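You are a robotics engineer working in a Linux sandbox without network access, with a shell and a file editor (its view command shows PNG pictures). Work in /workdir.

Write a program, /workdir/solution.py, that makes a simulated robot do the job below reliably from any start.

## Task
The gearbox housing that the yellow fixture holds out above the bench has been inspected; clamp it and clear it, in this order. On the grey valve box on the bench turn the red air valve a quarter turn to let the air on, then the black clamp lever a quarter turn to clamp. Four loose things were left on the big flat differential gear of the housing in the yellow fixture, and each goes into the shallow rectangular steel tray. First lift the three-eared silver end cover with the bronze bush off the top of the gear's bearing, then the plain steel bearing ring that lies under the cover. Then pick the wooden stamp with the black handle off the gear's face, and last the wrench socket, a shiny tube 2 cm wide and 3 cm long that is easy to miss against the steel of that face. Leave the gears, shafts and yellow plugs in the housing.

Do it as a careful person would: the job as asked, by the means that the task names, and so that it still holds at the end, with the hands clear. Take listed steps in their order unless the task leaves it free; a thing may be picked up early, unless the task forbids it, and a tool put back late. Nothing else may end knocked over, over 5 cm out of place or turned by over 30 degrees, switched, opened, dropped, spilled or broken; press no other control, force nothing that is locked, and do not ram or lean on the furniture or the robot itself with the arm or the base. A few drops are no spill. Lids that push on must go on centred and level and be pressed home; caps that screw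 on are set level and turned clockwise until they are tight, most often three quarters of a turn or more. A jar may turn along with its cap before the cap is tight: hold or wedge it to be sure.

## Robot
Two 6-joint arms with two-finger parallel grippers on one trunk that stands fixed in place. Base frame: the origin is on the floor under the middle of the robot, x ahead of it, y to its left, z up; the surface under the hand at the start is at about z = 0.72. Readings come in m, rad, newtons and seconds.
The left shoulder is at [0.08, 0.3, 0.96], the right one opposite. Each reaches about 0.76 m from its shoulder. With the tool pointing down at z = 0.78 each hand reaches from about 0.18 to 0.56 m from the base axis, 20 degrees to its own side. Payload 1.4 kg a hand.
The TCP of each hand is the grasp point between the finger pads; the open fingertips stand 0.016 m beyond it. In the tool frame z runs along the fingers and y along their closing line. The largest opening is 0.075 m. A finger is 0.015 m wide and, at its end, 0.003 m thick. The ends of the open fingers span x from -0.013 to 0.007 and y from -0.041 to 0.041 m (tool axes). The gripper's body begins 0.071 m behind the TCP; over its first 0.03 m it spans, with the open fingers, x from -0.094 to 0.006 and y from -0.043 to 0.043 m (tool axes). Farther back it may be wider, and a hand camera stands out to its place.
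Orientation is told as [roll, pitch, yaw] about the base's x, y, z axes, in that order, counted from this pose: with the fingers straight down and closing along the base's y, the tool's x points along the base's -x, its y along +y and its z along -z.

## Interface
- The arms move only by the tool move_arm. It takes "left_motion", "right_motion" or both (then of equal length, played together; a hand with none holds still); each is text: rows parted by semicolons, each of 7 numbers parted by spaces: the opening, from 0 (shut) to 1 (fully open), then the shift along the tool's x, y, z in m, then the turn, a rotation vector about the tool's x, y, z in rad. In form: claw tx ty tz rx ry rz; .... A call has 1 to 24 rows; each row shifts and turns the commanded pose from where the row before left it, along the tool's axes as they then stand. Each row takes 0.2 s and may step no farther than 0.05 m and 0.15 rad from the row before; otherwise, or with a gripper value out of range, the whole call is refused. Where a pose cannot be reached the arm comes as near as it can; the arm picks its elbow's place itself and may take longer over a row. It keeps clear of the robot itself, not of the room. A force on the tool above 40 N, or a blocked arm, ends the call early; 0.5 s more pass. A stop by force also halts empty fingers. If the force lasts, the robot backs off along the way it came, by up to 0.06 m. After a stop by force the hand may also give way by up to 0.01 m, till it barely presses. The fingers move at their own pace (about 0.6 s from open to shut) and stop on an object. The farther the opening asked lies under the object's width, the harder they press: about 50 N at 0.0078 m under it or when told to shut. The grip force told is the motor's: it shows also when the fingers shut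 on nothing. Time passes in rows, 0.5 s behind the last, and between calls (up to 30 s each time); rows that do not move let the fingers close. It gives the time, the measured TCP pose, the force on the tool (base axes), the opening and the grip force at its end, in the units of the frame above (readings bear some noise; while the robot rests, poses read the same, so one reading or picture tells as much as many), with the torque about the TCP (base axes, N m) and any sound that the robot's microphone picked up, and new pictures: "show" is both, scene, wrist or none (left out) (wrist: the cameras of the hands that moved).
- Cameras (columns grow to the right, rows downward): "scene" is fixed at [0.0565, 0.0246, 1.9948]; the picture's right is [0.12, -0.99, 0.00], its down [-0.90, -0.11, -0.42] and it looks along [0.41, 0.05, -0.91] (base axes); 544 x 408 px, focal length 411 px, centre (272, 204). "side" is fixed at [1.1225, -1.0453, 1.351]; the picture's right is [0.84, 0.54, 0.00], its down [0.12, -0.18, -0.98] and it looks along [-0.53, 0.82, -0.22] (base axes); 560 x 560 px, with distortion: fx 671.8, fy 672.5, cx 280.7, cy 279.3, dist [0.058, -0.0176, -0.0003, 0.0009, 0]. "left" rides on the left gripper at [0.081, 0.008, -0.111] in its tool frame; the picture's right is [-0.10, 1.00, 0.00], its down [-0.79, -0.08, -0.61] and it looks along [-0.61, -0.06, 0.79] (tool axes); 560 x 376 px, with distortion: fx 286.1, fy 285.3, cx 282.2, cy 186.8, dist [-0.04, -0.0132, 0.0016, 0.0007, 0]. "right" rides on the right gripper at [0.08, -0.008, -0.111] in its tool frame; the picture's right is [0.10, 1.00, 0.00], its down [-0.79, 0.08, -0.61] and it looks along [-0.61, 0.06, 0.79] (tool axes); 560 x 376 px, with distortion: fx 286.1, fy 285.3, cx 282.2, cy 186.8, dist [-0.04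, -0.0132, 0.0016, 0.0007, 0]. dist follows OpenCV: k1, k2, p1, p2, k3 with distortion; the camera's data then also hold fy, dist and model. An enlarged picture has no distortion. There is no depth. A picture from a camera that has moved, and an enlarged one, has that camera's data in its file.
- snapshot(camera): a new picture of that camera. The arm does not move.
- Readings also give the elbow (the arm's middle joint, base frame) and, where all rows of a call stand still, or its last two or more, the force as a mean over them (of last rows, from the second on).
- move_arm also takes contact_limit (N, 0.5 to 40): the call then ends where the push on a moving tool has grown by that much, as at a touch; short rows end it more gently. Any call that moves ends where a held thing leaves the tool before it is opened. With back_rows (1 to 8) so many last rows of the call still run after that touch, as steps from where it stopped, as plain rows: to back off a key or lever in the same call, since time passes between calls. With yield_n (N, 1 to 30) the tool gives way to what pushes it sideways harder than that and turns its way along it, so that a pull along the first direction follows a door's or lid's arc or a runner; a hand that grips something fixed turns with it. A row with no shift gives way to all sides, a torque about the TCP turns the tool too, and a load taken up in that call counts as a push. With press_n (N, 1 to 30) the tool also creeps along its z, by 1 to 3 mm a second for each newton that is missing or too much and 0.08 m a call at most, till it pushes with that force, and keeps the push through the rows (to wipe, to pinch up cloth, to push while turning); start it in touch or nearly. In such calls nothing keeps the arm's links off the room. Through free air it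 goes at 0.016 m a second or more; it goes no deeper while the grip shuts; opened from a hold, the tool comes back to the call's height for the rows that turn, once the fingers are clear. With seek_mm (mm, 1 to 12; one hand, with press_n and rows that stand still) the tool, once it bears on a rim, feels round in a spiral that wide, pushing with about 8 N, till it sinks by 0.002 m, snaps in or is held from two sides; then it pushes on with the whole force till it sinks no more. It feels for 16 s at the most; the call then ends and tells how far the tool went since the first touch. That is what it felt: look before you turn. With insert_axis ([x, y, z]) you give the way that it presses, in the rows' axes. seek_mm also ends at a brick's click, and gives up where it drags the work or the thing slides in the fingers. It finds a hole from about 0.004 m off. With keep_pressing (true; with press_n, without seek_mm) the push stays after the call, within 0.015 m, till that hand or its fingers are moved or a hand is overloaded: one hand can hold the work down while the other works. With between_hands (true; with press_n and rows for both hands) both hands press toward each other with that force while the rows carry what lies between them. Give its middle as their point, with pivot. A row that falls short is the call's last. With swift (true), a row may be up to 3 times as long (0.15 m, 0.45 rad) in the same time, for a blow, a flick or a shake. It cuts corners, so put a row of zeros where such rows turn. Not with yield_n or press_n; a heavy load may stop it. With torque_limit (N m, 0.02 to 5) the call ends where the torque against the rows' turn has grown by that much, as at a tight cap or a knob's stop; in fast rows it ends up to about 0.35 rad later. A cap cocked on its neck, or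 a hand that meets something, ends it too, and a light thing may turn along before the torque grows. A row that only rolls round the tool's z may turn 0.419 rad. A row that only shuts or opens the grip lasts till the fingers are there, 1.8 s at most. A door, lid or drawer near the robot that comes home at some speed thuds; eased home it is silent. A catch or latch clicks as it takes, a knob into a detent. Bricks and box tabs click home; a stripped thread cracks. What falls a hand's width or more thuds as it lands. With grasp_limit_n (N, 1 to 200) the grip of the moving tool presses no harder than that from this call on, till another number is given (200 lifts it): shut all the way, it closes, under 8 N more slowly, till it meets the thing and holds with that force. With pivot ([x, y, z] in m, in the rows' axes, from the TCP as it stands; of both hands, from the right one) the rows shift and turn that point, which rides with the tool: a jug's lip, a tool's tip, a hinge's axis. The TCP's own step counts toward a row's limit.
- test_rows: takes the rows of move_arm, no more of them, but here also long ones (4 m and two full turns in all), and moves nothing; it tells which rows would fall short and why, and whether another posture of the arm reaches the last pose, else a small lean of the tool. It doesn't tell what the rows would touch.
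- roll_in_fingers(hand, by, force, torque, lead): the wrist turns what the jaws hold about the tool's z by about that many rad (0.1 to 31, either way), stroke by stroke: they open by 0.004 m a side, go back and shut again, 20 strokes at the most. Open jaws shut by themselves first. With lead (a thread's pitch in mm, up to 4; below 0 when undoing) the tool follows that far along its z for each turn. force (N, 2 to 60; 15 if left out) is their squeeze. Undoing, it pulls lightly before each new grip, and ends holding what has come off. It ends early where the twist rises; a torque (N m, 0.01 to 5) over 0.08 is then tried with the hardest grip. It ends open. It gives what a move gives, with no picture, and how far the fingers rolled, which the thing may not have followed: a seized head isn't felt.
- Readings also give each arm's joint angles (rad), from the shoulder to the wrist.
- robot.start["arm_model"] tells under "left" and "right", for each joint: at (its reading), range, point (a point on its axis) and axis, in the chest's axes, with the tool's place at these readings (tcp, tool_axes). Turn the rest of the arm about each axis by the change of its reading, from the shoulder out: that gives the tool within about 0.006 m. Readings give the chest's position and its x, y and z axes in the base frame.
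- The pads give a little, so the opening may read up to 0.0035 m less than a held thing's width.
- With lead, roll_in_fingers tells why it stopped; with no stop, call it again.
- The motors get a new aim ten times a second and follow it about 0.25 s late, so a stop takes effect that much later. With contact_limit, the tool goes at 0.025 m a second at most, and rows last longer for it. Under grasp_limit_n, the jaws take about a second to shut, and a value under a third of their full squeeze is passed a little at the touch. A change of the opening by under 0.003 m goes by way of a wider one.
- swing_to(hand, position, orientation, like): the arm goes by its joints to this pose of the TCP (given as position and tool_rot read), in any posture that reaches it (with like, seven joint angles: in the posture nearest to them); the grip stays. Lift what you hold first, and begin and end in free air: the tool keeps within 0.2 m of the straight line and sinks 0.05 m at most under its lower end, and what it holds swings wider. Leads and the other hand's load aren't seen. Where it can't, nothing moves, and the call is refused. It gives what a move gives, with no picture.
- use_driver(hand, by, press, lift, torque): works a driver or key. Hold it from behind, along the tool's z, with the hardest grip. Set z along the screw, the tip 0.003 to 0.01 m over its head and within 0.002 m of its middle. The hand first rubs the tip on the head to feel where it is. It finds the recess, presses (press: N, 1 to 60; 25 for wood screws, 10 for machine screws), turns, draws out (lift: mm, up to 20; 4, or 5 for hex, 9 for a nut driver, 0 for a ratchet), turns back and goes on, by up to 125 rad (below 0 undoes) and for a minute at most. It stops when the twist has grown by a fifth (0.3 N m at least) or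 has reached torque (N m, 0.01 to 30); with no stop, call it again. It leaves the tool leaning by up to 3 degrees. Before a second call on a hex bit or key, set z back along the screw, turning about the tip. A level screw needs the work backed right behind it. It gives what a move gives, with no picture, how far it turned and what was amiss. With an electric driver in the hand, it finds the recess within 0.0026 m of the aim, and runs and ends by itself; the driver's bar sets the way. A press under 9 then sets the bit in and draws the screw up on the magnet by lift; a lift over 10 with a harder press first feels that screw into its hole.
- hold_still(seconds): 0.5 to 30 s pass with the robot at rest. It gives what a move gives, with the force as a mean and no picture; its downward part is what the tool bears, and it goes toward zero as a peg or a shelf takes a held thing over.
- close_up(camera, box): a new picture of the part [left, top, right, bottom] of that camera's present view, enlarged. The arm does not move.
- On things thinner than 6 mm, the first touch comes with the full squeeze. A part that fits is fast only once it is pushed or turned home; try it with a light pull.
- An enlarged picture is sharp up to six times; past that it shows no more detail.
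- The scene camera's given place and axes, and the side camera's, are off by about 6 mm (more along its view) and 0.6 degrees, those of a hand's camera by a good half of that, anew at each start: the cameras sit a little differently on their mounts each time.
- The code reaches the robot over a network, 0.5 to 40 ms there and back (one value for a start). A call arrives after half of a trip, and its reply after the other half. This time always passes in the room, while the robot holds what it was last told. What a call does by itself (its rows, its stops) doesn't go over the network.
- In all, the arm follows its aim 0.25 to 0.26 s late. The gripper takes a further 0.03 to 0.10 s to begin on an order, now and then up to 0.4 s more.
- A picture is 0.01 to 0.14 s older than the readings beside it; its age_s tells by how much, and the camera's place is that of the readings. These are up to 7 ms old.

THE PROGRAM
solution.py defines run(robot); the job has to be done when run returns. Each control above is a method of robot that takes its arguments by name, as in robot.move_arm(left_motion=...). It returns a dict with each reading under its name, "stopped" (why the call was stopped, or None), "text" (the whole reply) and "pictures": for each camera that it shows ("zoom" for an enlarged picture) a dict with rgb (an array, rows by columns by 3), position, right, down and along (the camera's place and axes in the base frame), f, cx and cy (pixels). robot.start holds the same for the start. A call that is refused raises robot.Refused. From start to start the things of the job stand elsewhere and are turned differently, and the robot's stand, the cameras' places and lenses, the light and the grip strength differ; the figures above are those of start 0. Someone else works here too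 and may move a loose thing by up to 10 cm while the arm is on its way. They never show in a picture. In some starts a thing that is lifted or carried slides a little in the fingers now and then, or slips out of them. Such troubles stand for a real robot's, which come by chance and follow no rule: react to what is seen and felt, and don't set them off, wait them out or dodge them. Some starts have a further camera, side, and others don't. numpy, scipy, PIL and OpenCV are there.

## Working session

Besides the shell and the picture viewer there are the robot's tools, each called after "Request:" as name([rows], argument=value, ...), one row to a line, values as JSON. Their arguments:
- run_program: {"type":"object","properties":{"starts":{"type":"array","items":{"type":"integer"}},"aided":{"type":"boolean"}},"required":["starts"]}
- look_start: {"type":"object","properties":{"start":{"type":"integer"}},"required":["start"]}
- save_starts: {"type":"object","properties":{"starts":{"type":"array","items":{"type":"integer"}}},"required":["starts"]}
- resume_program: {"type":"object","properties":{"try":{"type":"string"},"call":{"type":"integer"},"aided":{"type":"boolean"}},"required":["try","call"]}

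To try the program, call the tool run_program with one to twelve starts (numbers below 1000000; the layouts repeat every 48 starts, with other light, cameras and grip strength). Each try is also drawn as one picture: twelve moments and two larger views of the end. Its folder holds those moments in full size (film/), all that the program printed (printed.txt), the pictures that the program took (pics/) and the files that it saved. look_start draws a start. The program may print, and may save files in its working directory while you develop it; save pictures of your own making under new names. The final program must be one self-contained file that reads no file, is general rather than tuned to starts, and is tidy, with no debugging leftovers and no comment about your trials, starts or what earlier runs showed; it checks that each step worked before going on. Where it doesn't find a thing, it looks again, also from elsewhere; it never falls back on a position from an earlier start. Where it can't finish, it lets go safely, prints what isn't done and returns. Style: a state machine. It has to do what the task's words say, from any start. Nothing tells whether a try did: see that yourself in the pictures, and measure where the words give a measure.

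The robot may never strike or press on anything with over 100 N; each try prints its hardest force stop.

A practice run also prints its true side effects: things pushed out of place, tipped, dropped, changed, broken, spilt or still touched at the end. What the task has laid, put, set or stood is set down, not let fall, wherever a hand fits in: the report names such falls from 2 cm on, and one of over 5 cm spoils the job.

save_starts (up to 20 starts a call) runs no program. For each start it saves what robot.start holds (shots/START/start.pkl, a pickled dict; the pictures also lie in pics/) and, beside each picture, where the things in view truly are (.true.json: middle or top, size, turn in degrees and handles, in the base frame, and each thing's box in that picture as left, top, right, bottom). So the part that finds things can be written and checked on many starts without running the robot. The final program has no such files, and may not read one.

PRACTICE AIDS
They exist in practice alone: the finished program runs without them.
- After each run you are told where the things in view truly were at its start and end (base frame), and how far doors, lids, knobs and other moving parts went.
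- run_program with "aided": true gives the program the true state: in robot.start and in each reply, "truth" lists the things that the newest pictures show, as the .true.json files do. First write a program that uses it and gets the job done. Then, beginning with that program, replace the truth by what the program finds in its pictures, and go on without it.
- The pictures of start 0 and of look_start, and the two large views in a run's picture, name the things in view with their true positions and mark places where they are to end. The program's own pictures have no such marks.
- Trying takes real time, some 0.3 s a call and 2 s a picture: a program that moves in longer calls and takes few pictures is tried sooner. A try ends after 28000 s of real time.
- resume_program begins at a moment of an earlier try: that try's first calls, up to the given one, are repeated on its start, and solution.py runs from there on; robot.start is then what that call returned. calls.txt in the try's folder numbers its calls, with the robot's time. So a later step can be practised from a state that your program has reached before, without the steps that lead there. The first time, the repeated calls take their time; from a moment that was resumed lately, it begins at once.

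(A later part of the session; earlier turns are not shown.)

```bash
cd /workdir; cat src/40_arm*; cat src/60_ways*
```

```text
# ---------------------------------------------------------------- the arms

MOST_ROWS = 24  # of one call


class Trouble(Exception):
    """A step did not work out."""


class Chain:
    """The joints of one arm, to tell beforehand which poses it reaches."""

    def __init__(self, start, side):
        model = start['arm_model'][side]
        chest, origin = np.array(start['chest axes'], float).T, np.array(start['chest position'], float)
        self.free = [k for k, (low, high) in enumerate(model['range']) if high > low]
        self.at = np.array(model['at'])[self.free]
        self.low, self.high = np.array(model['range'])[self.free].T + [[0.04], [-0.04]]
        self.high[3] = min(self.high[3], 1.25)  # bent farther, the gripper can meet the wrist
        self.points = np.array(model['point'])[self.free] @ chest.T + origin
        self.axes = np.array(model['axis'])[self.free] @ chest.T
        self.tool = Pose(chest @ model['tcp'] + origin, squared(chest @ np.array(model['tool_axes']).T))
        self.shoulder = self.points[1]

    def forward(self, angles):
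        """The tool's pose and its Jacobian."""
        turn, shift, points, axes = np.eye(3), np.zeros(3), [], []
        for point, axis, change in zip(self.points, self.axes, angles - self.at):
            points.append(turn @ point + shift)
            axes.append(turn @ axis)
            joint = rot(axis * change)
            turn, shift = turn @ joint, turn @ (point - joint @ point) + shift
        tool = Pose(turn @ self.tool.at + shift, turn @ self.tool.axes)
        return tool, np.vstack([np.cross(axes, tool.at - np.array(points)).T, np.transpose(axes)])

    def solve(self, pose, bend, slack=0.0):
        """The nearest joint readings with the elbow's at `bend` or more, and whether they give the pose."""
        angles, low, scale = self.at, np.r_[self.low[:2], bend, self.low[3:]], np.repeat([1, 0.2], 3)
        for _ in range(25):
            tool, jacobian = self.forward(angles + slack)
            miss = np.r_[pose.at - tool.at, cv2.Rodrigues(pose.axes @ tool.axes.T)[0].ravel()] * scale
            if np.linalg.norm(miss) < 5e-4:
                return angles, True
            jacobian *= scale[:, None]
            step = jacobian.T @ np.linalg.solve(jacobian @ jacobian.T + 1e-5 * np.eye(6), miss)
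            angles = np.clip(angles + step / max(1, np.abs(step).max() / 0.4), low, self.high)
        return angles, False


class Belief:
    """A Kalman filter for how a hand truly stands at one site.

    It holds how far each joint is off its reading, and how far the site is off where the scene camera puts it."""
    SPREAD = np.r_[np.radians([0.8, 0.8, 1.0, 4.0, 1.5, 1.2]), 0.007, 0.007, 0.005]
    DRIFT = np.r_[np.radians([0.07, 0.07, 0.1, 0.3, 0.25, 0.25]), 0.0005, 0.0005, 0.0005]

    def __init__(self):
        self.error, self.doubt, self.angles = np.zeros(9), np.diag(self.SPREAD ** 2), None

    def drift(self, angles):
        if self.angles is not None:
            self.doubt += np.diag(self.DRIFT ** 2) * (1 + 6 * np.linalg.norm(angles - self.angles))
        self.angles = angles

    def learn(self, jacobian, move, information):
        expected = jacobian @ self.doubt @ jacobian.T
        gain = self.doubt @ jacobian.T @ np.linalg.inv(expected)
        self.error += gain @ move
        self.doubt -= gain @ (expected - np.linalg.inv(np.linalg.inv(expected) + information)) @ gain.T


class Hand:
    """One arm. Its poses are true ones: the readings plus an error that the hand's camera measures."""

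    def __init__(self, robot, side):
        self.robot, self.side, self.reply = robot, side, robot.start
        self.outward = 1 if side == 'left' else -1
        self.chain = Chain(robot.start, side)
        self.command = self.reading()
        self.claw, self.laden = 1.0, False
        self.site, self.beliefs = None, collections.defaultdict(Belief)
        self.camera = View(robot.start['pictures'][side])
        self.mount = self.find_mount(self.camera)

    def find_mount(self, view):
        """Where the camera sits on the hand, from its picture of the open fingers."""
        view = view.placed(self.reading().inward(Pose(view.eye, view.axes)))
        fit = Fit(Sketch(view, [Thing(OPEN_FINGERS, np.zeros(3))]), view.eye, 0.013 * np.eye(6), 3000)
        return fit.undone(Pose(view.eye, view.axes)) if fit.edges > 0.35 else Pose(view.eye, view.axes)

    def reading(self):
        turn = Rotation.from_euler('xyz', self.reply[self.side + '_tool_rot']).as_matrix()
        return Pose(np.array(self.reply[self.side + '_position'], float), turn @ TOOL_DOWN)

    def angles(self):
        return np.array(self.reply[self.side + '_joint angles'])[self.chain.free]

    def error_at(self, angles):
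        """The tool's true pose at some joint readings, in the axes of the pose that is read there."""
        error = self.beliefs[self.site].error
        true = self.chain.forward(angles + error[:6])[0]
        return self.chain.forward(angles)[0].inward(Pose(true.at + error[6:], true.axes))

    def pose(self):
        return self.reading().outward(self.error_at(self.angles()))

    def solve(self, pose):
        error = self.beliefs[self.site].error
        return self.chain.solve(Pose(pose.at - error[6:], pose.axes), 0.49, error[:6])

    def as_read(self, pose):
        return pose.outward(self.error_at(self.solve(pose)[0]).inward(Pose(np.zeros(3), np.eye(3))))

    def width(self):
        return self.reply[self.side + '_grip_width']

    def lag(self):
        return np.linalg.norm(self.command.at - self.reading().at)

    def reaches(self, *poses):
        return all(self.solve(pose)[1] for pose in poses)

    def within_reach(self, command):
        """A commanded pose, with the fingers as much flatter as keeps the elbow from straightening."""
        poses = [Pose(command.at, command.axes @ rot([0, -tilt, 0])) for tilt in np.arange(0, 0.35, 0.01)]
        return next((pose for pose in poses if self.chain.solve(pose, 0.44)[1]), command)

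    def heading_to(self, point):
        return bearing(point - self.chain.shoulder)

    def steepest(self, at, heading, dips):
        """The pose at a point with the first of the dips that the arm can take."""
        poses = [Pose(at, attitude(heading, dip)) for dip in dips]
        return next((pose for pose in poses if self.reaches(pose)), poses[-1])

    def send(self, rows, **options):
        """Play rows. Gives how many of them ran, since a row that is out of reach ends the call."""
        text = '; '.join(' '.join('%.5f' % value for value in (self.claw, *row)) for row in rows)
        self.reply = self.robot.move_arm(**{self.side + '_motion': text}, **options)
        stopped, short = self.reply['stopped'], re.search(r'out of reach.*?row (\d+)', self.reply['text'])
        for row in rows:
            self.command = self.command.outward(Pose(row[:3], rot(row[3:])))
        sagging = self.laden and self.lag() < 0.06
        if stopped or short:
            self.command = self.reading()
        if stopped and not (sagging and 'blocked' in stopped):
            raise Trouble('the %s arm %s' % (self.side, stopped))
        return int(short[1]) if short else len(rows)

    def steps(self, goals, pace):
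        """Poses on straight lines from the commanded one through the goals, gently at both ends of each call."""
        knots = [self.command, *goals]
        turns = [rotvec(a.axes.T @ b.axes) for a, b in zip(knots, goals)]
        run = np.cumsum([0] + [max(np.linalg.norm(b.at - a.at), np.linalg.norm(turn) / 3, 1e-6)
                               for a, b, turn in zip(knots, goals, turns)])
        count = math.ceil(run[-1] / pace * MOST_ROWS / (MOST_ROWS - 1)) + 1
        strides = np.where(np.arange(1, count + 1) % MOST_ROWS < 2, 1, 2)
        strides[-1] = 1
        places = np.interp(np.cumsum(strides) / strides.sum() * run[-1], run, np.arange(len(knots)))
        return [Pose(knots[k].at + (place - k) * (knots[k + 1].at - knots[k].at),
                     knots[k].axes @ rot((place - k) * turns[k]))
                for place, k in zip(places, np.minimum(places.astype(int), len(turns) - 1))]

    def follow(self, goals, pace, lead=0.03, **options):
        """Go through the goals, leading the command by what the soft joints now trail it, up to lead (m)."""
        reading = self.reading()
        lag = np.r_[self.command.at - reading.at, rotvec(self.command.axes @ reading.axes.T)]
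        lag *= min(1.0, lead / (np.linalg.norm(lag[:3]) + 1e-9))
        poses = self.steps([self.within_reach(Pose(goal.at + lag[:3], rot(lag[3:]) @ goal.axes))
                            for goal in map(self.as_read, goals)], pace)
        for _ in range(8):
            rows = [before.inward(pose) for before, pose in zip([self.command, *poses], poses[:MOST_ROWS])]
            poses = poses[self.send([np.r_[row.at, rotvec(row.axes)] for row in rows], **options):]
            if not poses:
                return
            poses = self.steps(poses[1:] or poses, pace)
        raise Trouble('the way is beyond the reach of the %s arm' % self.side)

    def travel(self, *goals, **options):
        self.follow(goals, 0.02 if self.laden else 0.035, **options)

    def creep(self, *goals, **options):
        self.follow(goals, 0.008, **options)

    def aim(self, point):
        """Bring the TCP in line with a point by the wrist alone, whose joints stick the least."""
        for _ in range(4):
            angles = self.chain.solve(self.command, 0.3)[0]
            tool, jacobian = self.chain.forward(angles)
            turn = np.linalg.lstsq(jacobian[:3, 3:5], point - self.pose().at, rcond=None)[0]
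            size = np.linalg.norm(jacobian[:3, 3:5] @ turn)
            if size < 0.002:
                return
            angles = angles + np.r_[0, 0, 0, turn * min(1.0, 0.008 / size), 0]
            row = tool.inward(self.chain.forward(angles)[0])
            self.send([np.r_[row.at, rotvec(row.axes)], np.zeros(6)])

    def stroke(self, way):
        """Come down to a way and push along it until its end, a firm stop, or a lever that snaps free; then rise."""
        places = np.array([pose.at for pose in way])
        self.travel(way[0].moved(up=0.065))
        self.creep(way[0].moved(up=0.04))
        self.creep(way[0])
        for _ in range(30):
            gaps = np.linalg.norm((places - self.pose().at)[:, :2], axis=1)
            left = len(way) - 1 - gaps.argmin()
            if left == 0 or gaps.min() > 0.010 or self.lag() > (0.028 if left < 12 else 0.088):
                break
            self.creep(way[min(gaps.argmin() + 6, len(way) - 1)], lead=0.09)
        self.creep(self.pose(), lead=0.0)
        self.travel(self.pose().moved(up=0.06), lead=0.0)

    def open_to(self, width):
        self.claw = min(width / FULL_OPENING, 1.0)
        self.send(np.zeros((3, 6)), grasp_limit_n=200)

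    def share_in_view(self, pose, points):
        return self.camera.placed(pose.outward(self.mount)).shows(points, 20).mean()

    def look(self):
        self.reply = self.robot.hold_still(seconds=0.5)
        picture = self.robot.snapshot(camera=self.side)['pictures'][self.side]
        return View(picture).placed(self.pose().outward(self.mount))

    def register(self, things, others=()):
        """Look at known things, which others may hide, and learn the hand's error from them. Gives the view."""
        view, belief = self.look(), self.beliefs[self.site]
        first = belief.angles is None
        belief.drift(self.angles())
        jacobian = np.c_[self.chain.forward(self.angles())[1], np.eye(6, 3)]
        spread = 2.5 * np.linalg.cholesky(jacobian @ belief.doubt @ jacobian.T)
        start = pose = self.pose()
        rough = (1, 30000, -50, 200) if first else (1, 4000, -5, 200)
        for share, samples, border, most in (rough, (0.3, 1000, 4, 600)):
            sketch = Sketch(view.placed(pose.outward(self.mount)), things, others, border, most)
            fit = Fit(sketch, pose.at, share * spread, samples, 0.02 * share)
            pose = fit.undone(pose)
        if fit.edges < (0.24 if first else 0.2):
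            del self.beliefs[self.site]
            raise Trouble('the %s hand does not recognise what is before it' % self.side)
        belief.learn(jacobian, np.r_[pose.at - start.at, rotvec(pose.axes @ start.axes.T)], sketch.information(pose.at))
        return view.placed(self.pose().outward(self.mount))

    def bulk(self):
        """Balls (centre, radius) that hold the whole arm."""
        tool = self.pose()
        joints = [self.chain.shoulder, self.reply[self.side + '_elbow'], tool.point(WRIST), tool.backed(0.04).at]
        balls = [(centre, 0.085) for a, b in zip(joints, joints[1:]) for centre in np.linspace(a, b, 8)]
        return [*balls, (tool.point(self.mount.at), 0.05)]

    def outline(self, opening):
        """Balls (centres in the tool's axes, radii) that stand for the fingers, the body and the camera."""
        balls = [(x, side * (opening * 500 + y), z, 1.5)
                 for z, upper, thick in FINGER_SECTIONS for side in (1, -1)
                 for x, y in ((5, 1.5), (5, thick - 1.5), (upper / 2, thick - 1.5), (upper + 1.5, 1.5))]
        balls += [(x, y, z, 6) for x in (0, -45, -88) for y in (-50, -25, 0, 25, 50) for z in (-72, -100)]
        balls += [(-40, 0, z, 40) for z in (-140, -180, -220)]
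        balls += [(x, 9 * self.outward, -121, radius) for x, radius in ((20, 8), (38, 8), (56, 8), (88, 10))]
        balls += [(x, y * self.outward, z, 2) for x, z in ((100, -123), (89, -109), (86, -134)) for y in (1, 9, 17)]
        balls = np.array(balls) / 1000.0
        return balls[:, :3], balls[:, 3]

    def clearance(self, at, axes, opening, obstacles):
        """The least gap between the hand and the obstacles, for one tool position or many."""
        centres, radii = self.outline(opening)
        points = np.asarray(at)[..., None, :] + centres @ axes.T
        return np.min([(thing.distance(points) - radii).min(-1) for thing in obstacles], axis=0)


# ---------------------------------------------------------------- ways for the hand that clears the gear

SLOPE = 0.4  # of the way down to a part on the gear
HOLDS = ((0.011, 0.0), (0.008, 0.0015), (0.005, 0.003))  # of the fingertips: past the middle of a part, and raised
COLUMN = (0.99, 1.1, 1.27)  # heights of the stops in the free column of air between the robot and the housing


class Grip(NamedTuple):
    part: Part
    pose: Pose
    opening: float
    widths: tuple
    merit: float
    slide: float = 0  # degrees round the gear's axis, for a part that is to be slid and not lifted


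def best(grips):
    return max(grips, key=lambda grip: grip.merit, default=None)


def tips_at(point, heading, dip, beyond):
    """The pose with the fingertips at the height of a point, and so far beyond it."""
    axes = attitude(heading, dip)
    return Pose(point + level(heading) * beyond - axes @ FINGERTIP, axes)


def way_to(pose):
    """Places of the TCP as it comes down to a grip on the gear."""
    return np.array([pose.moved(back, back * SLOPE).at for back in (0, 0.012, 0.024, 0.04, 0.06)])


def way_from(pose):
    """Poses that draw the open fingers off a part that they have set down."""
    return pose.backed(0.02).moved(up=0.032), pose.moved(0.02, 0.08)


def hovering(pose, back):
    """Drawn back from a grip, at a height where the fingers pass over everything on the gear."""
    return pose.moved(back, FACE_Z + 0.1 - pose.point(FINGERTIP)[2])


def entry(pose):
    """Where the way to a pinch begins."""
    return pose.backed(0.08).moved(up=0.05)


def shunned(part, heading):
    return sum(0.005 * math.exp(-((heading - missed) / 12) ** 2) for missed in part.missed)


class Ways:
    """Chooses poses that the arm reaches and that keep the hand clear of things."""

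    def __init__(self, cell, hand):
        self.cell, self.hand = cell, hand
        self.corners = np.sign(level(hand.heading_to(cell.tray.at)) @ cell.tray.axes)[:2]

    def feasible(self, *poses):
        """Whether the arm reaches poses over the bench, with its wrist well clear of the housing."""
        wrists = np.array([pose.point(WRIST) for pose in poses])
        return self.cell.fixed(BULGES).distance(wrists).min() > 0.11 and self.hand.reaches(*poses)

    def before_gear(self, z):
        """A stop in the column. A laden hand keeps its dip as well as it can, so that the part stays level."""
        hand, heading = self.hand, self.hand.heading_to(self.cell.gear.at)
        at = self.cell.gear.at - level(heading) * np.interp(z, [1.15, 1.27], [0.26, 0.23])
        dip = np.interp(z, [0.93, 1.27], [60, 30])
        if hand.laden:
            dip = max(angles_of(hand.pose().axes)[1], np.interp(z, COLUMN[:2], [26, 10]))
        return hand.steepest(np.r_[at[:2], z], heading, dip + np.array([0, -4, 6, -8, 12, *range(-12, -70, -4)]))

    def upward(self):
        return [self.before_gear(z) for z in COLUMN if z > min(self.hand.pose().at[2] - 0.03, COLUMN[1])]

    def downward(self):
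        return [self.before_gear(z) for z in COLUMN[::-1] if z < max(self.hand.pose().at[2] + 0.08, COLUMN[1])]

    def lookouts(self):
        """Raised poses in which the arm hides different parts of the bench."""
        top, hand = self.before_gear(COLUMN[-1]), self.hand
        poses = [top.swung(hand.chain.shoulder, -hand.outward * swing) for swing in (30, 55)]
        return [top] + [pose for pose in poses if abs(angles_of(pose.axes)[0]) < 80 and hand.reaches(pose)]

    def over_gear(self, part):
        hand, at = self.hand, part.thing.at
        poses = [hovering(tips_at(at, hand.heading_to(at), dip, 0.0), 0.09) for dip in (20, 16, 12, 8, 4)]
        return next((pose for pose in poses if hand.reaches(pose.moved(back=-0.02))), poses[-1])

    def over_bench(self, thing):
        """A pose that shows the hand's camera much of a thing on the bench, and keeps a held part well over it."""
        hand, foot, hull, poses = self.hand, thing.footprint()[0], thing.hull(), []
        present = angles_of(hand.pose().axes)[1]
        for back, swing, dip in product((0.1, 0.06, 0.02, -0.04, -0.08), range(-60, 61, 20), range(46, 89, 6)):
            heading = hand.heading_to(foot) + swing
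            pose = Pose(foot - level(heading) * back + UP * 0.16, attitude(heading, dip))
            cost = 0.015 * abs(dip - present) + 4 * abs(back) if hand.laden else 0.004 * abs(dip - 70)
            poses.append((hand.share_in_view(pose, hull) - cost - 0.003 * abs(swing), pose))
        for _, pose in sorted(poses, key=lambda pair: -pair[0]):
            if hand.clearance(*pose, FULL_OPENING, [TRUNK, self.cell.fixed(BULGES)]) > 0.025 and self.feasible(pose):
                return pose
        raise Trouble('the %s hand cannot get over that part of the bench' % hand.side)

    def grips(self, part, headings=None, slide=0, ignored=None):
        """Ways to hold a part that stands on the gear, and to slide it some degrees round the gear's axis.

        Their merit is in the room round the fingers and the camera, a deep hold, and a bent elbow."""
        hand, cell, point = self.hand, self.cell, part.thing.at + UP * part.tips
        straight = hand.heading_to(point)
        loose, housing = [cell.fixed(GEAR), *cell.things_on('gear', part, ignored)], [cell.fixed(BULGES)]
        for heading, (beyond, above) in product(headings or straight + np.arange(-54, 55, 3), HOLDS):
            for dip in (*range(1, 6), *range(6, 31, 2)):
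                pose = tips_at(point + UP * above, heading, dip, beyond)
                ends = [pose.swung(cell.gear.at, angle) for angle in {0, slide}]
                solved = [hand.solve(end) for end in ends]
                if not all(reached for _, reached in solved):
                    break
                room, gap = (min(hand.clearance(way_to(end), end.axes, part.opening, things).min() for end in ends)
                             for things in (loose, housing))
                if room > 0.0 and gap > -0.008:
                    stretch = max(0.7 - min(angles[2] for angles, _ in solved), 0)
                    merit = (min(room, 0.006) + min(3 * gap - 0.004, gap, 0.006) + beyond + 2e-4 * min(dip, 20)
                             - 0.12 * stretch ** 2 - 5e-5 * abs(heading - straight) - shunned(part, heading))
                    yield Grip(part, pose, part.opening, part.widths, merit, slide)

    def plan_slide(self, part, least):
        """A grip that slides the stamp to where it leaves a part a grip of more than some merit, or None."""
        hand, stamp, centre = self.hand, self.cell.stamp, self.cell.gear.at
        free, merits = sorted(self.grips(part, ignored=stamp), key=lambda grip: -grip.merit)[:250], {}
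        obstacles = [self.cell.fixed(HOUSING), *self.cell.things_on('gear', stamp, part)]
        for sense in (1, -1):
            for angle in sense * np.arange(8, 81, 8):
                slid = stamp.thing.swung(centre, angle)
                if min(thing.distance(slid.hull() + UP * 0.01).min() for thing in obstacles) < 0.006:
                    break
                rooms = [hand.clearance(way_to(grip.pose), grip.pose.axes, grip.opening, [slid]).min() for grip in free]
                merits[angle] = max([-1.0] + [grip.merit + min(room - 0.012, 0) for grip, room in zip(free, rooms)])
        for angle in sorted(merits, key=lambda angle: 1e-4 * abs(angle) - merits[angle]):
            grip = merits[angle] > least and best(self.grips(stamp, slide=angle))
            if grip and grip.merit > 0.018:
                return grip
        return None

    def plan_grip(self, part):
        """The best grip for a part on the gear; or one that slides the stamp aside, if that makes much more room."""
        grip, stamp = best(self.grips(part)), self.cell.stamp
        if part is self.cell.ring and stamp.thing and not (grip and grip.merit > 0.016):
            grip = self.plan_slide(part, grip.merit + 0.002 if grip else 0.0) or grip
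        if not grip:
            raise Trouble('there is no room to take the %s' % part.name)
        return grip

    def pinch_poses(self, thing, pinch, dips):
        """Poses with the pads at a pinch and the fingers clear of what the thing lies on, and what each costs."""
        hand, lifts = self.hand, np.arange(0, 0.0085, 0.001)
        straight, ground = hand.heading_to(thing.at), Thing([Solid((-50, 1), 60)], thing.footprint()[0])
        for twist, dip in product(range(0, 360, pinch.every), dips):
            point = thing.world((level(twist) * pinch.radius + UP * pinch.z) / 1000)
            across = thing.axes @ spin(twist) @ pinch.closing
            across *= math.copysign(1, across @ level(straight + 90))
            heading, roll = bearing(across) - 90, math.degrees(math.atan2(across[2], np.linalg.norm(across[:2])))
            axes = attitude(heading, dip, roll)
            places = point - axes @ PAD + UP * lifts[:, None]
            free = np.minimum(hand.clearance(places, axes, pinch.width / 1000 + 0.003, [thing, ground]),
                              hand.clearance(places, axes, pinch.opening(), [ground])) > -0.001
            if abs(roll) < 50 and free.any():
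                cost = 1e-4 * abs(roll) + 4e-5 * abs(wrap(heading - straight))
                cost += 0.3 * lifts[free.argmax()] + 3e-5 * abs(dip - np.mean(dips))
                yield Pose(places[free.argmax()], axes), cost

    def plan_pinch(self, part):
        """The way to take up a fallen part, as it lies, that leaves the most room round the hand."""
        hand, cell, grips = self.hand, self.cell, []
        if part.thing.at[2] > HIGH_UP:
            dips, margin, near = range(0, 41, 5), -0.006, [cell.fixed(GEAR), *cell.things_on('gear')]
        else:
            dips, margin = range(48, 91, 6), 0.01
            near = [cell.fixed(BLUE_TRAY), Thing(TRAY_WALLS, cell.tray.at, cell.tray.yaw), cell.box, *cell.levers,
                    *cell.things_on('tray')]
        for rank, pinch in enumerate(part.pinches):
            width, opening = pinch.width / 1000, pinch.opening()
            for pose, cost in self.pinch_poses(part.thing, pinch, dips):
                if self.feasible(pose, entry(pose)):
                    way = np.array([pose.backed(back).at for back in (0.005, 0.015, 0.04, 0.08)] + [entry(pose).at])
                    room = min(hand.clearance(way, pose.axes, opening, [part.thing, *near]).min(),
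                               hand.clearance(way, pose.axes, opening, [TRUNK, cell.fixed(BULGES)]).min() - margin)
                    if room > 0.001:
                        merit = min(room, 0.008) - cost - 0.002 * rank - shunned(part, angles_of(pose.axes)[0])
                        grips.append(Grip(part, pose, opening, (max(width - 0.008, EMPTY), width + 0.008), merit))
        if not grips:
            raise Trouble('there is no room to take up the %s' % part.name)
        return best(grips)

    def spots_for(self, part, tray, bounds):
        """The best spots for a part in a tray, and their merits: towards its corner, with room left for the rest."""
        spots = np.array([(x, y, 4) for x in range(-60, 61, 6) for y in range(-80, 81, 8)]) / 1000
        bias, spots = 0.06 * spots[:, :2] @ (self.corners * part.corner), tray.world(spots)
        room = np.min([thing.distance(spots + UP * 0.005) for thing in bounds], axis=0)
        room[TRUNK.distance(spots + UP * 0.12) < 0.065] = -1
        apart, size = np.linalg.norm(spots[:, None] - spots, axis=2), part.thing.footprint()[1]
        free, least = np.minimum(room, apart - size), np.minimum(room - size, 0.008)
        for other in (thing.footprint()[1] for thing in self.cell.things_on('gear')):
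            then = np.argmax(np.minimum(free - other, 0.008) + 0.06 * apart, axis=1)
            least = np.minimum(least, free[np.arange(len(spots)), then] - other)
            free = np.minimum(free, apart[then] - other)
        merits = np.minimum(room - size, 0.01) + 2 * least + bias
        top = np.argsort(-merits)[:40]
        return spots[top], merits[top]

    def plan_place(self, grip, tray):
        """A pose that sets a held part down in a tray, and the part as it will then lie."""
        hand, cell, part = self.hand, self.cell, grip.part
        foot, (held, steep, roll) = part.thing.footprint()[0], angles_of(grip.pose.axes)
        tips = grip.pose.point(FINGERTIP) - foot - level(held) * part.runs_on * (part.thing is part.stood)
        tips[2] = max(tips[2] - 0.001, 0.002)
        laid = cell.things_on('tray')
        bounds = [Thing(TRAY_WALLS, tray.at, tray.yaw), *(thing.plinth(12) for thing in laid)]
        (spots, merits), plans = self.spots_for(part, tray, bounds), []
        for swing, dip in product(range(-90, 91, 15), range(28, 89, 4)):
            heading = hand.heading_to(tray.at) + swing
            axes = attitude(heading, dip, roll)
            places = spots + spin(heading - held) @ tips - axes @ FINGERTIP
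            gaps = np.minimum(hand.clearance(places, axes, grip.opening, [*bounds, *laid, cell.box, *cell.levers]),
                              hand.clearance([places, places + UP * 0.08], axes, grip.opening, [TRUNK]).min(0) - 0.008)
            most = min(places[0, 2] + (axes @ hand.mount.at)[2] - 0.018 - BENCH_Z, 0.008)
            tilt = abs(dip - steep)
            scores = merits + np.minimum(gaps, most) - max(2e-4 * tilt, 2e-3 * (tilt - 36)) - 5e-5 * abs(swing)
            plans += [(score, Pose(at, axes), heading, spot) for score, at, spot in zip(scores, places, spots)]
        for _, pose, heading, spot in sorted(plans, key=lambda plan: -plan[0])[:2000]:
            if self.feasible(*way_from(pose), pose.moved(up=0.08), pose):
                return pose, part.thing.swung(foot, heading - held).shifted(spot - foot)
        raise Trouble('the tray is out of reach')
```

```bash
cd /workdir; cat src/70_job*
```

```text
# ---------------------------------------------------------------- the job

class Lever(NamedTuple):
    name: str
    sense: int   # 1 if it is turned anticlockwise, -1 if clockwise
    stop: float  # where it points when turned, in degrees from the valve box's x axis


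LEVERS = [Lever('red air valve', 1, 0), Lever('black clamp lever', -1, -90)]
MOST_TRIES = 8


class Job:
    """A state machine: each state does one step, checks it, and returns the next state."""

    def __init__(self, robot):
        self.robot = robot
        self.hands = [Hand(robot, 'left'), Hand(robot, 'right')]
        self.cell = Cell(robot, self.hands)
        self.hand = self.ways = self.grip = None
        self.turned = 0
        self.tries = 0  # of the present state, for the present lever or part

    def run(self):
        state, visits = self.survey, collections.Counter()
        while state:
            step = state.__name__, self.turned, self.cell.next_part()
            visits[step] = self.tries = visits[step] + 1
            try:
                state = state() if self.tries <= MOST_TRIES else self.give_up()
            except (Trouble, self.robot.Refused) as trouble:
                print('Setback: %s.' % trouble)
                state = self.recover
        left = [*LEVERS[self.turned:], *(part for part in self.cell.parts if part.place != 'tray')]
        print('Not done: the %s.' % ', the '.join(step.name for step in left) if left else 'All done.')

    # ---- states: finding the work

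    def survey(self):
        cell = self.cell
        for name, find in (('valve box', cell.find_box), ('gear', cell.find_gear), ('tray', cell.find_tray)):
            if not any(map(find, cell.views())):
                raise Trouble('the %s is not in sight' % name)
        self.hand, picker = (min(self.hands, key=lambda hand: np.linalg.norm(hand.chain.shoulder - at))
                             for at in (cell.box.world(BLACK_PIVOT / 2), cell.gear.at))
        self.ways = Ways(cell, picker)
        return self.view_levers

    def look_again(self):
        """Swing the hands aside, outward and inward by turns, for new views."""
        for hand in self.hands:
            heading = hand.outward * (35 if self.tries % 2 else -25)
            hand.travel(Pose(hand.chain.shoulder + level(heading) * 0.23 - UP * 0.05, attitude(heading, 85)))
        self.cell.overview()
        return self.survey

    def resume(self):
        """Go on with what is left."""
        part = self.cell.next_part()
        if self.turned < len(LEVERS):
            return self.view_levers
        if part is None:
            return self.withdraw
        if self.hand.laden:
            return self.carry
        return self.view_gear if part.place == 'gear' else self.search

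    # ---- states: the levers

    def view_levers(self):
        """See how far the lever that is next has been turned."""
        hand, cell, (name, _, stop) = self.hand, self.cell, LEVERS[self.turned]
        hand.site, hand.claw = 'levers', 0.0
        middle = cell.box.world(BLACK_PIVOT / 2)
        heading = hand.heading_to(middle) + 8 * (self.tries // 3) * (-1) ** self.tries
        hand.travel(hand.steepest(middle - level(heading) * 0.08 + UP * 0.115, heading, range(62, 41, -4)), lead=0.0)
        view = hand.register([cell.box])
        home = Thing(cell.levers[self.turned].shape, cell.levers[self.turned].at, cell.box.yaw + stop)
        (handle,), fit = seek(view, [home], 0.0, 95)
        if fit.tint < 0.3:
            raise Trouble('the %s is not in sight' % name)
        cell.levers[self.turned] = handle
        if abs(wrap(handle.yaw - home.yaw)) < 1 + self.tries:
            self.turned += 1
        return self.turn_lever if self.turned < len(LEVERS) else self.leave_levers

    def turn_lever(self):
        """Push the next lever round to its stop with the shut fingers."""
        hand, handle, (_, sense, stop) = self.hand, self.cell.levers[self.turned], LEVERS[self.turned]
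        home = Thing(handle.shape, handle.at, self.cell.box.yaw + stop)
        heading = hand.heading_to(handle.at)
        axes = hand.steepest(handle.at + level(heading) * 0.05 + UP * 0.05, heading, range(66, 45, -4)).axes
        angles = handle.yaw + sense * np.arange(-60, sense * wrap(home.yaw - handle.yaw) + 10, 2)
        arc = np.array([handle.at + level(angle) * 0.046 + UP * 0.009 - axes[:, 2] * 0.013 for angle in angles])
        first = max(np.argmax(hand.clearance(arc, axes, 0.0, [handle]) < 0.010) - 1, 0)
        last = first + np.argmax(hand.clearance(arc[first:], axes, 0.0, [home]) < 0.0) + 3
        hand.stroke([Pose(at, axes) for at in arc[first:last + 1]])
        return self.view_levers

    def leave_levers(self):
        """Hand over to the arm that is nearer to the gear."""
        hand, self.hand = self.hand, self.ways.hand
        hand.site, hand.claw = None, 1.0
        if hand is not self.hand:
            heading = hand.outward * 50
            hand.travel(Pose(hand.chain.shoulder + level(heading) * 0.3 + UP * 0.02, attitude(heading, 80)))
        return self.view_bench

    # ---- states: taking a part off the gear

    def view_bench(self):
        """Note how the bench looks, so that a part that falls on it will stand out."""
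        for _ in self.overviews():
            self.cell.keep_backdrop()
        return self.meet_tray

    def meet_tray(self):
        """Learn the hand's error at the tray while nothing in the fingers blocks its view."""
        self.view_tray(*self.ways.downward())
        return self.resume

    def view_gear(self):
        """Rise before the housing and find the parts that are still on the gear."""
        hand, cell, part = self.hand, self.cell, self.cell.next_part()
        hand.site, hand.claw = 'gear', part.opening / FULL_OPENING
        hand.travel(*self.ways.upward())
        cell.overview()
        above = cell.close_up(cell.gear.at, 0.13)
        bare = (cell.cover, cell.stamp) if part is cell.cover else cell.parts
        seen = [other for other in bare if other.place == 'gear' and cell.find_on_gear(other, above)]
        view = self.register_gear()
        if part not in seen and not cell.find_on_gear(part, view):
            return self.search
        hand.travel(self.ways.over_gear(part))
        self.register_gear()
        return self.choose_grip

    def choose_grip(self):
        self.grip = self.ways.plan_grip(self.cell.next_part())
        return self.approach

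    def approach(self):
        """Come near in stages, with the camera above the housing's rim, and look at each."""
        hand, cell, part = self.hand, self.cell, self.grip.part
        hand.claw = self.grip.opening / FULL_OPENING
        hand.travel(hovering(self.grip.pose, 0.08))
        for back in (0.055, 0.034):
            pose = self.grip.pose.moved(back, back * SLOPE)
            hand.follow([pose.moved(up=max(FACE_Z + 0.004 - pose.point(hand.mount.at)[2], 0))], back / 4)
            _, fit = seek(self.register_gear(), [part.thing], 0.002, 0, [cell.gear, *cell.things_on('gear', part)], 500)
            if part is not cell.socket and fit.edges < 0.17:
                raise Trouble('the %s is not where it was' % part.name)
            headings = [angles_of(pose.axes)[0] + swing for swing in (-2, 0, 2)]
            self.grip = best(self.ways.grips(part, headings, self.grip.slide)) or self.grip
        return self.close_in

    def close_in(self):
        """Slide the open fingers round the part, a little high, lower them, and shut them."""
        hand, part, goal = self.hand, self.grip.part, self.grip.pose
        ahead, high = level(angles_of(goal.axes)[0]), goal.tipped(1.3)
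        hand.creep(high.moved(0.018, 0.005))
        hand.aim(high.moved(0.018, 0.005).at)
        for _ in range(3):
            if (high.at - hand.pose().at) @ ahead > 0.003:
                hand.creep(high)
        hand.aim(goal.at)
        miss, beyond = hand.pose().at - goal.at, (goal.point(FINGERTIP) - part.thing.at) @ ahead
        self.shut(beyond + miss @ ahead > 0.0015 and np.linalg.norm(np.cross(miss, ahead)) < 0.007)
        return self.slide_aside if self.grip.slide else self.lift

    def slide_aside(self):
        """Take the stamp round the gear's face in short steps, for as long as the hand keeps to its way."""
        hand, stamp, centre, start = self.hand, self.cell.stamp, self.cell.gear.at, self.hand.pose()
        for angle in np.linspace(0, self.grip.slide, abs(self.grip.slide) // 8 + 1)[1:]:
            goal = start.swung(centre, angle)
            hand.creep(goal)
            if np.linalg.norm(hand.pose().at - goal.at) > 0.008:
                break
        hand.aim(goal.at)
        hand.open_to(self.grip.opening)
        hand.creep(hand.pose().moved(0.05, 0.03))
        stamp.thing = stamp.thing.swung(centre, angle)
        return self.view_gear

    def lift(self):
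        """The joints give way under the load, so it takes some goes until the part is free."""
        hand, start = self.hand, self.hand.pose()
        hand.laden, self.grip.part.place = True, 'astray'
        for _ in range(3):
            if hand.pose().at[2] < start.at[2] + 0.012:
                hand.creep(start.moved(0.007, 0.022), lead=0.045)
        if hand.site == 'gear':
            hand.travel(start.moved(0.06, 0.05), start.moved(0.11, 0.07), self.ways.before_gear(COLUMN[-1]))
        else:
            hand.travel(entry(start))
        self.check_hold()
        return self.carry if hand.site == 'gear' else self.lay_down

    # ---- states: into the tray

    def carry(self):
        """Find the tray anew."""
        if not any(map(self.cell.find_tray, self.overviews())):
            raise Trouble('the tray is not in sight')
        return self.lay_down

    def lay_down(self):
        """Go straight over the part's place if the tray will be in view from there, and else by way of a wider view."""
        hand, tray, way = self.hand, self.cell.tray, self.ways.downward()
        hand.site = 'tray'
        place, laid = self.ways.plan_place(self.grip, tray)
        above = place.moved(up=0.08)
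        if self.tries > 1 or hand.share_in_view(above, tray.hull()) < 0.3:
            self.view_tray(*way)
            way = []
        hand.travel(*way, above)
        self.check_hold()
        if hand.share_in_view(hand.pose(), tray.hull()) > 0.2:
            self.register_tray()
        self.set_down(place)
        self.grip.part.thing = laid
        return self.check_laid

    def check_laid(self):
        cell, part = self.cell, self.grip.part
        (part.thing,), fit = seek(self.view_tray(), [part.thing], 0.03, 30, cell.things_on('tray'), 6000)
        if fit.edges > 0.2 and cell.in_tray(part.thing):
            part.place = 'tray'
        return self.resume

    def withdraw(self):
        self.hand.site, self.hand.claw = None, 1.0
        self.hand.travel(*self.ways.downward())

    # ---- states: after a setback

    def recover(self):
        if self.hand is None:
            return self.look_again
        self.back_out()
        return self.resume

    def search(self):
        """Look for a part that is not where it was; failing that, have another look at the gear."""
        cell, part = self.cell, self.cell.next_part()
        found = len(part.searches) < 5 and cell.find_fallen(part, self.likely_spots(part))
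        part.searches.append(found)
        if found:
            return self.view_astray if part.place == 'astray' else self.resume
        if part.searches.count(False) > 1:
            return self.give_up
        part.place, part.thing = 'gear', part.stood
        return self.view_gear

    def view_astray(self):
        """Look at a fallen part from near, and decide how to pinch it unless it has landed in the tray."""
        hand, part = self.hand, self.cell.next_part()
        hand.claw, high = 1.0, part.thing.at[2] > HIGH_UP
        if high:
            hand.site = 'gear'
            hand.travel(*self.ways.upward())
            self.register_gear()
        else:
            self.view_tray(*self.ways.downward())
        try:
            hand.travel(self.ways.over_gear(part) if high else self.ways.over_bench(part.thing))
            if not high:
                spot = np.r_[part.thing.footprint()[0][:2], BENCH_Z]
                part.thing = self.cell.recognise(hand.look(), part, spot, 0.025)[0] or part.thing
            self.track(part, 0.02, 8, 0.03 if high else 0.006, 0.33)
            if not high and self.cell.in_tray(part.thing):
                part.place = 'tray'
                return self.resume
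            self.grip = self.ways.plan_pinch(part)
        except Trouble:
            part.ruled_out.append(part.thing)
            raise
        return self.pinch

    def pinch(self):
        """Come at a fallen part along the fingers, mending the aim from the hand's pictures, and shut them."""
        hand, part, goal = self.hand, self.grip.part, self.grip.pose
        hand.claw = self.grip.opening / FULL_OPENING
        hand.travel(entry(goal))
        for back in (0.07, 0.04):
            hand.follow([goal.backed(back)], back / 4)
            goal = Pose(goal.at + self.track(part, back / 6, 0, back / 15, 0.25), goal.axes)
        self.grip = self.grip._replace(pose=goal)
        for pose in (goal.backed(0.025), goal.backed(0.008), goal):
            hand.creep(pose)
            hand.aim(pose.at)
            if np.linalg.norm(hand.pose().at - pose.at) > 0.012:
                break
        self.shut(np.linalg.norm(hand.pose().at - goal.at) < 0.009)
        return self.lift

    def give_up(self):
        """Back out, and set what the hand holds down on the bench before the housing."""
        with contextlib.suppress(Trouble, self.robot.Refused):
            if self.hand:
                self.back_out()
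            if self.hand and self.hand.laden:
                way = self.ways.downward()
                self.hand.travel(*way)
                self.set_down(self.ways.plan_place(self.grip, Thing(TRAY, np.r_[way[-1].at[:2], BENCH_Z]))[0])

    # ---- what the states share

    def overviews(self):
        """New overviews, with the raised arm swung farther out of the way for each."""
        for pose in self.ways.lookouts():
            way = [*self.ways.upward()[:-1], pose]
            if np.linalg.norm(pose.at - self.hand.pose().at) > 0.06:
                self.hand.travel(*way)
            yield self.cell.overview()

    def likely_spots(self, part):
        """Where a part may have got to, each with a reach. A lying socket is too like the gear to be told on it."""
        cell = self.cell
        for view in self.overviews():
            cell.find_tray(view)
            yield from ((spot, 0.03) for spot in islice(cell.changes(part), 4))
        if part.thing and part.thing.at[2] < HIGH_UP:
            yield np.r_[part.thing.footprint()[0][:2], BENCH_Z], 0.04
        if part is not cell.socket:
            yield cell.gear.at, 0.09

    def register_gear(self):
        cell = self.cell
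        small = cell.things_on('gear', cell.cover, cell.ring, cell.stamp)
        return self.hand.register([cell.gear, *cell.things_on('gear', cell.socket)], small)

    def register_tray(self):
        view = self.hand.register([self.cell.tray, self.cell.box, *self.cell.levers])
        if seek(view, [self.cell.tray], 0.002, samples=500)[1].edges < 0.17:
            del self.hand.beliefs['tray']
            raise Trouble('the tray is not where it was')
        return view

    def view_tray(self, *way):
        self.hand.site = 'tray'
        self.hand.travel(*way, self.ways.over_bench(self.cell.tray))
        return self.register_tray()

    def track(self, part, reach, swing, rise, least):
        """Find a fallen part again in the hand's picture. Gives how far it is from where it was thought to be."""
        before = part.thing.at
        (part.thing,), fit = seek(self.hand.look(), [part.thing], reach, swing, samples=20000, rise=rise)
        if fit.edges < least:
            raise Trouble('the %s is not where it was' % part.name)
        return part.thing.at - before

    def holding(self):
        """Whether the jaws are as wide as the grip should have them, or hold anything at all in the air."""
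        width, (least, most) = self.hand.width(), self.grip.widths
        aloft = np.linalg.norm(self.hand.pose().at - self.grip.pose.at) > 0.02
        return least < width < most or aloft and width > EMPTY

    def check_hold(self):
        if not self.holding():
            raise Trouble('the %s has left the fingers' % self.grip.part.name)

    def shut(self, arrived):
        if arrived:
            self.hand.open_to(0.0)
        if not (arrived and self.holding()):
            self.grip.part.missed.append(angles_of(self.grip.pose.axes)[0])
            raise Trouble('the fingers did not get the %s' % self.grip.part.name)

    def set_down(self, place):
        """Lower the held part until its edge is down, let it swing flat in a light grip, and let go."""
        hand, grip = self.hand, self.grip
        tilt = angles_of(place.axes)[1] - angles_of(grip.pose.axes)[1]
        edge = grip.part.thing.footprint()[1] * abs(math.sin(math.radians(tilt)))
        for height in (0.06, edge + 0.028, edge):
            hand.creep(place.moved(up=height))
        with contextlib.suppress(Trouble):
            hand.creep(place.moved(up=-0.006), lead=0.0, grasp_limit_n=6)
        hand.laden = False
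        hand.open_to(grip.opening)
        off, clear = way_from(place)
        hand.creep(off, lead=0.0)
        hand.travel(clear)

    def back_out(self):
        """Let go of anything but a lifted part, and draw the hand into free air."""
        hand = self.hand
        if hand.laden:
            hand.open_to(0.0)
            hand.laden = self.holding()
        if not hand.laden and hand.claw == 0 and hand.width() > EMPTY:
            hand.open_to(hand.width() + 0.02)
        pose = hand.pose()
        if pose.at[2] > HIGH_UP and np.linalg.norm((pose.at - self.cell.gear.at)[:2]) < 0.15:
            hand.creep(pose.moved(0.02, 0.012), pose.moved(0.08, 0.045), lead=0.0)
        elif pose.at[2] < BENCH_Z + 0.13:
            hand.creep(pose.backed(0.03).moved(up=0.05), lead=0.0)


def run(robot):
    Job(robot).run()
```

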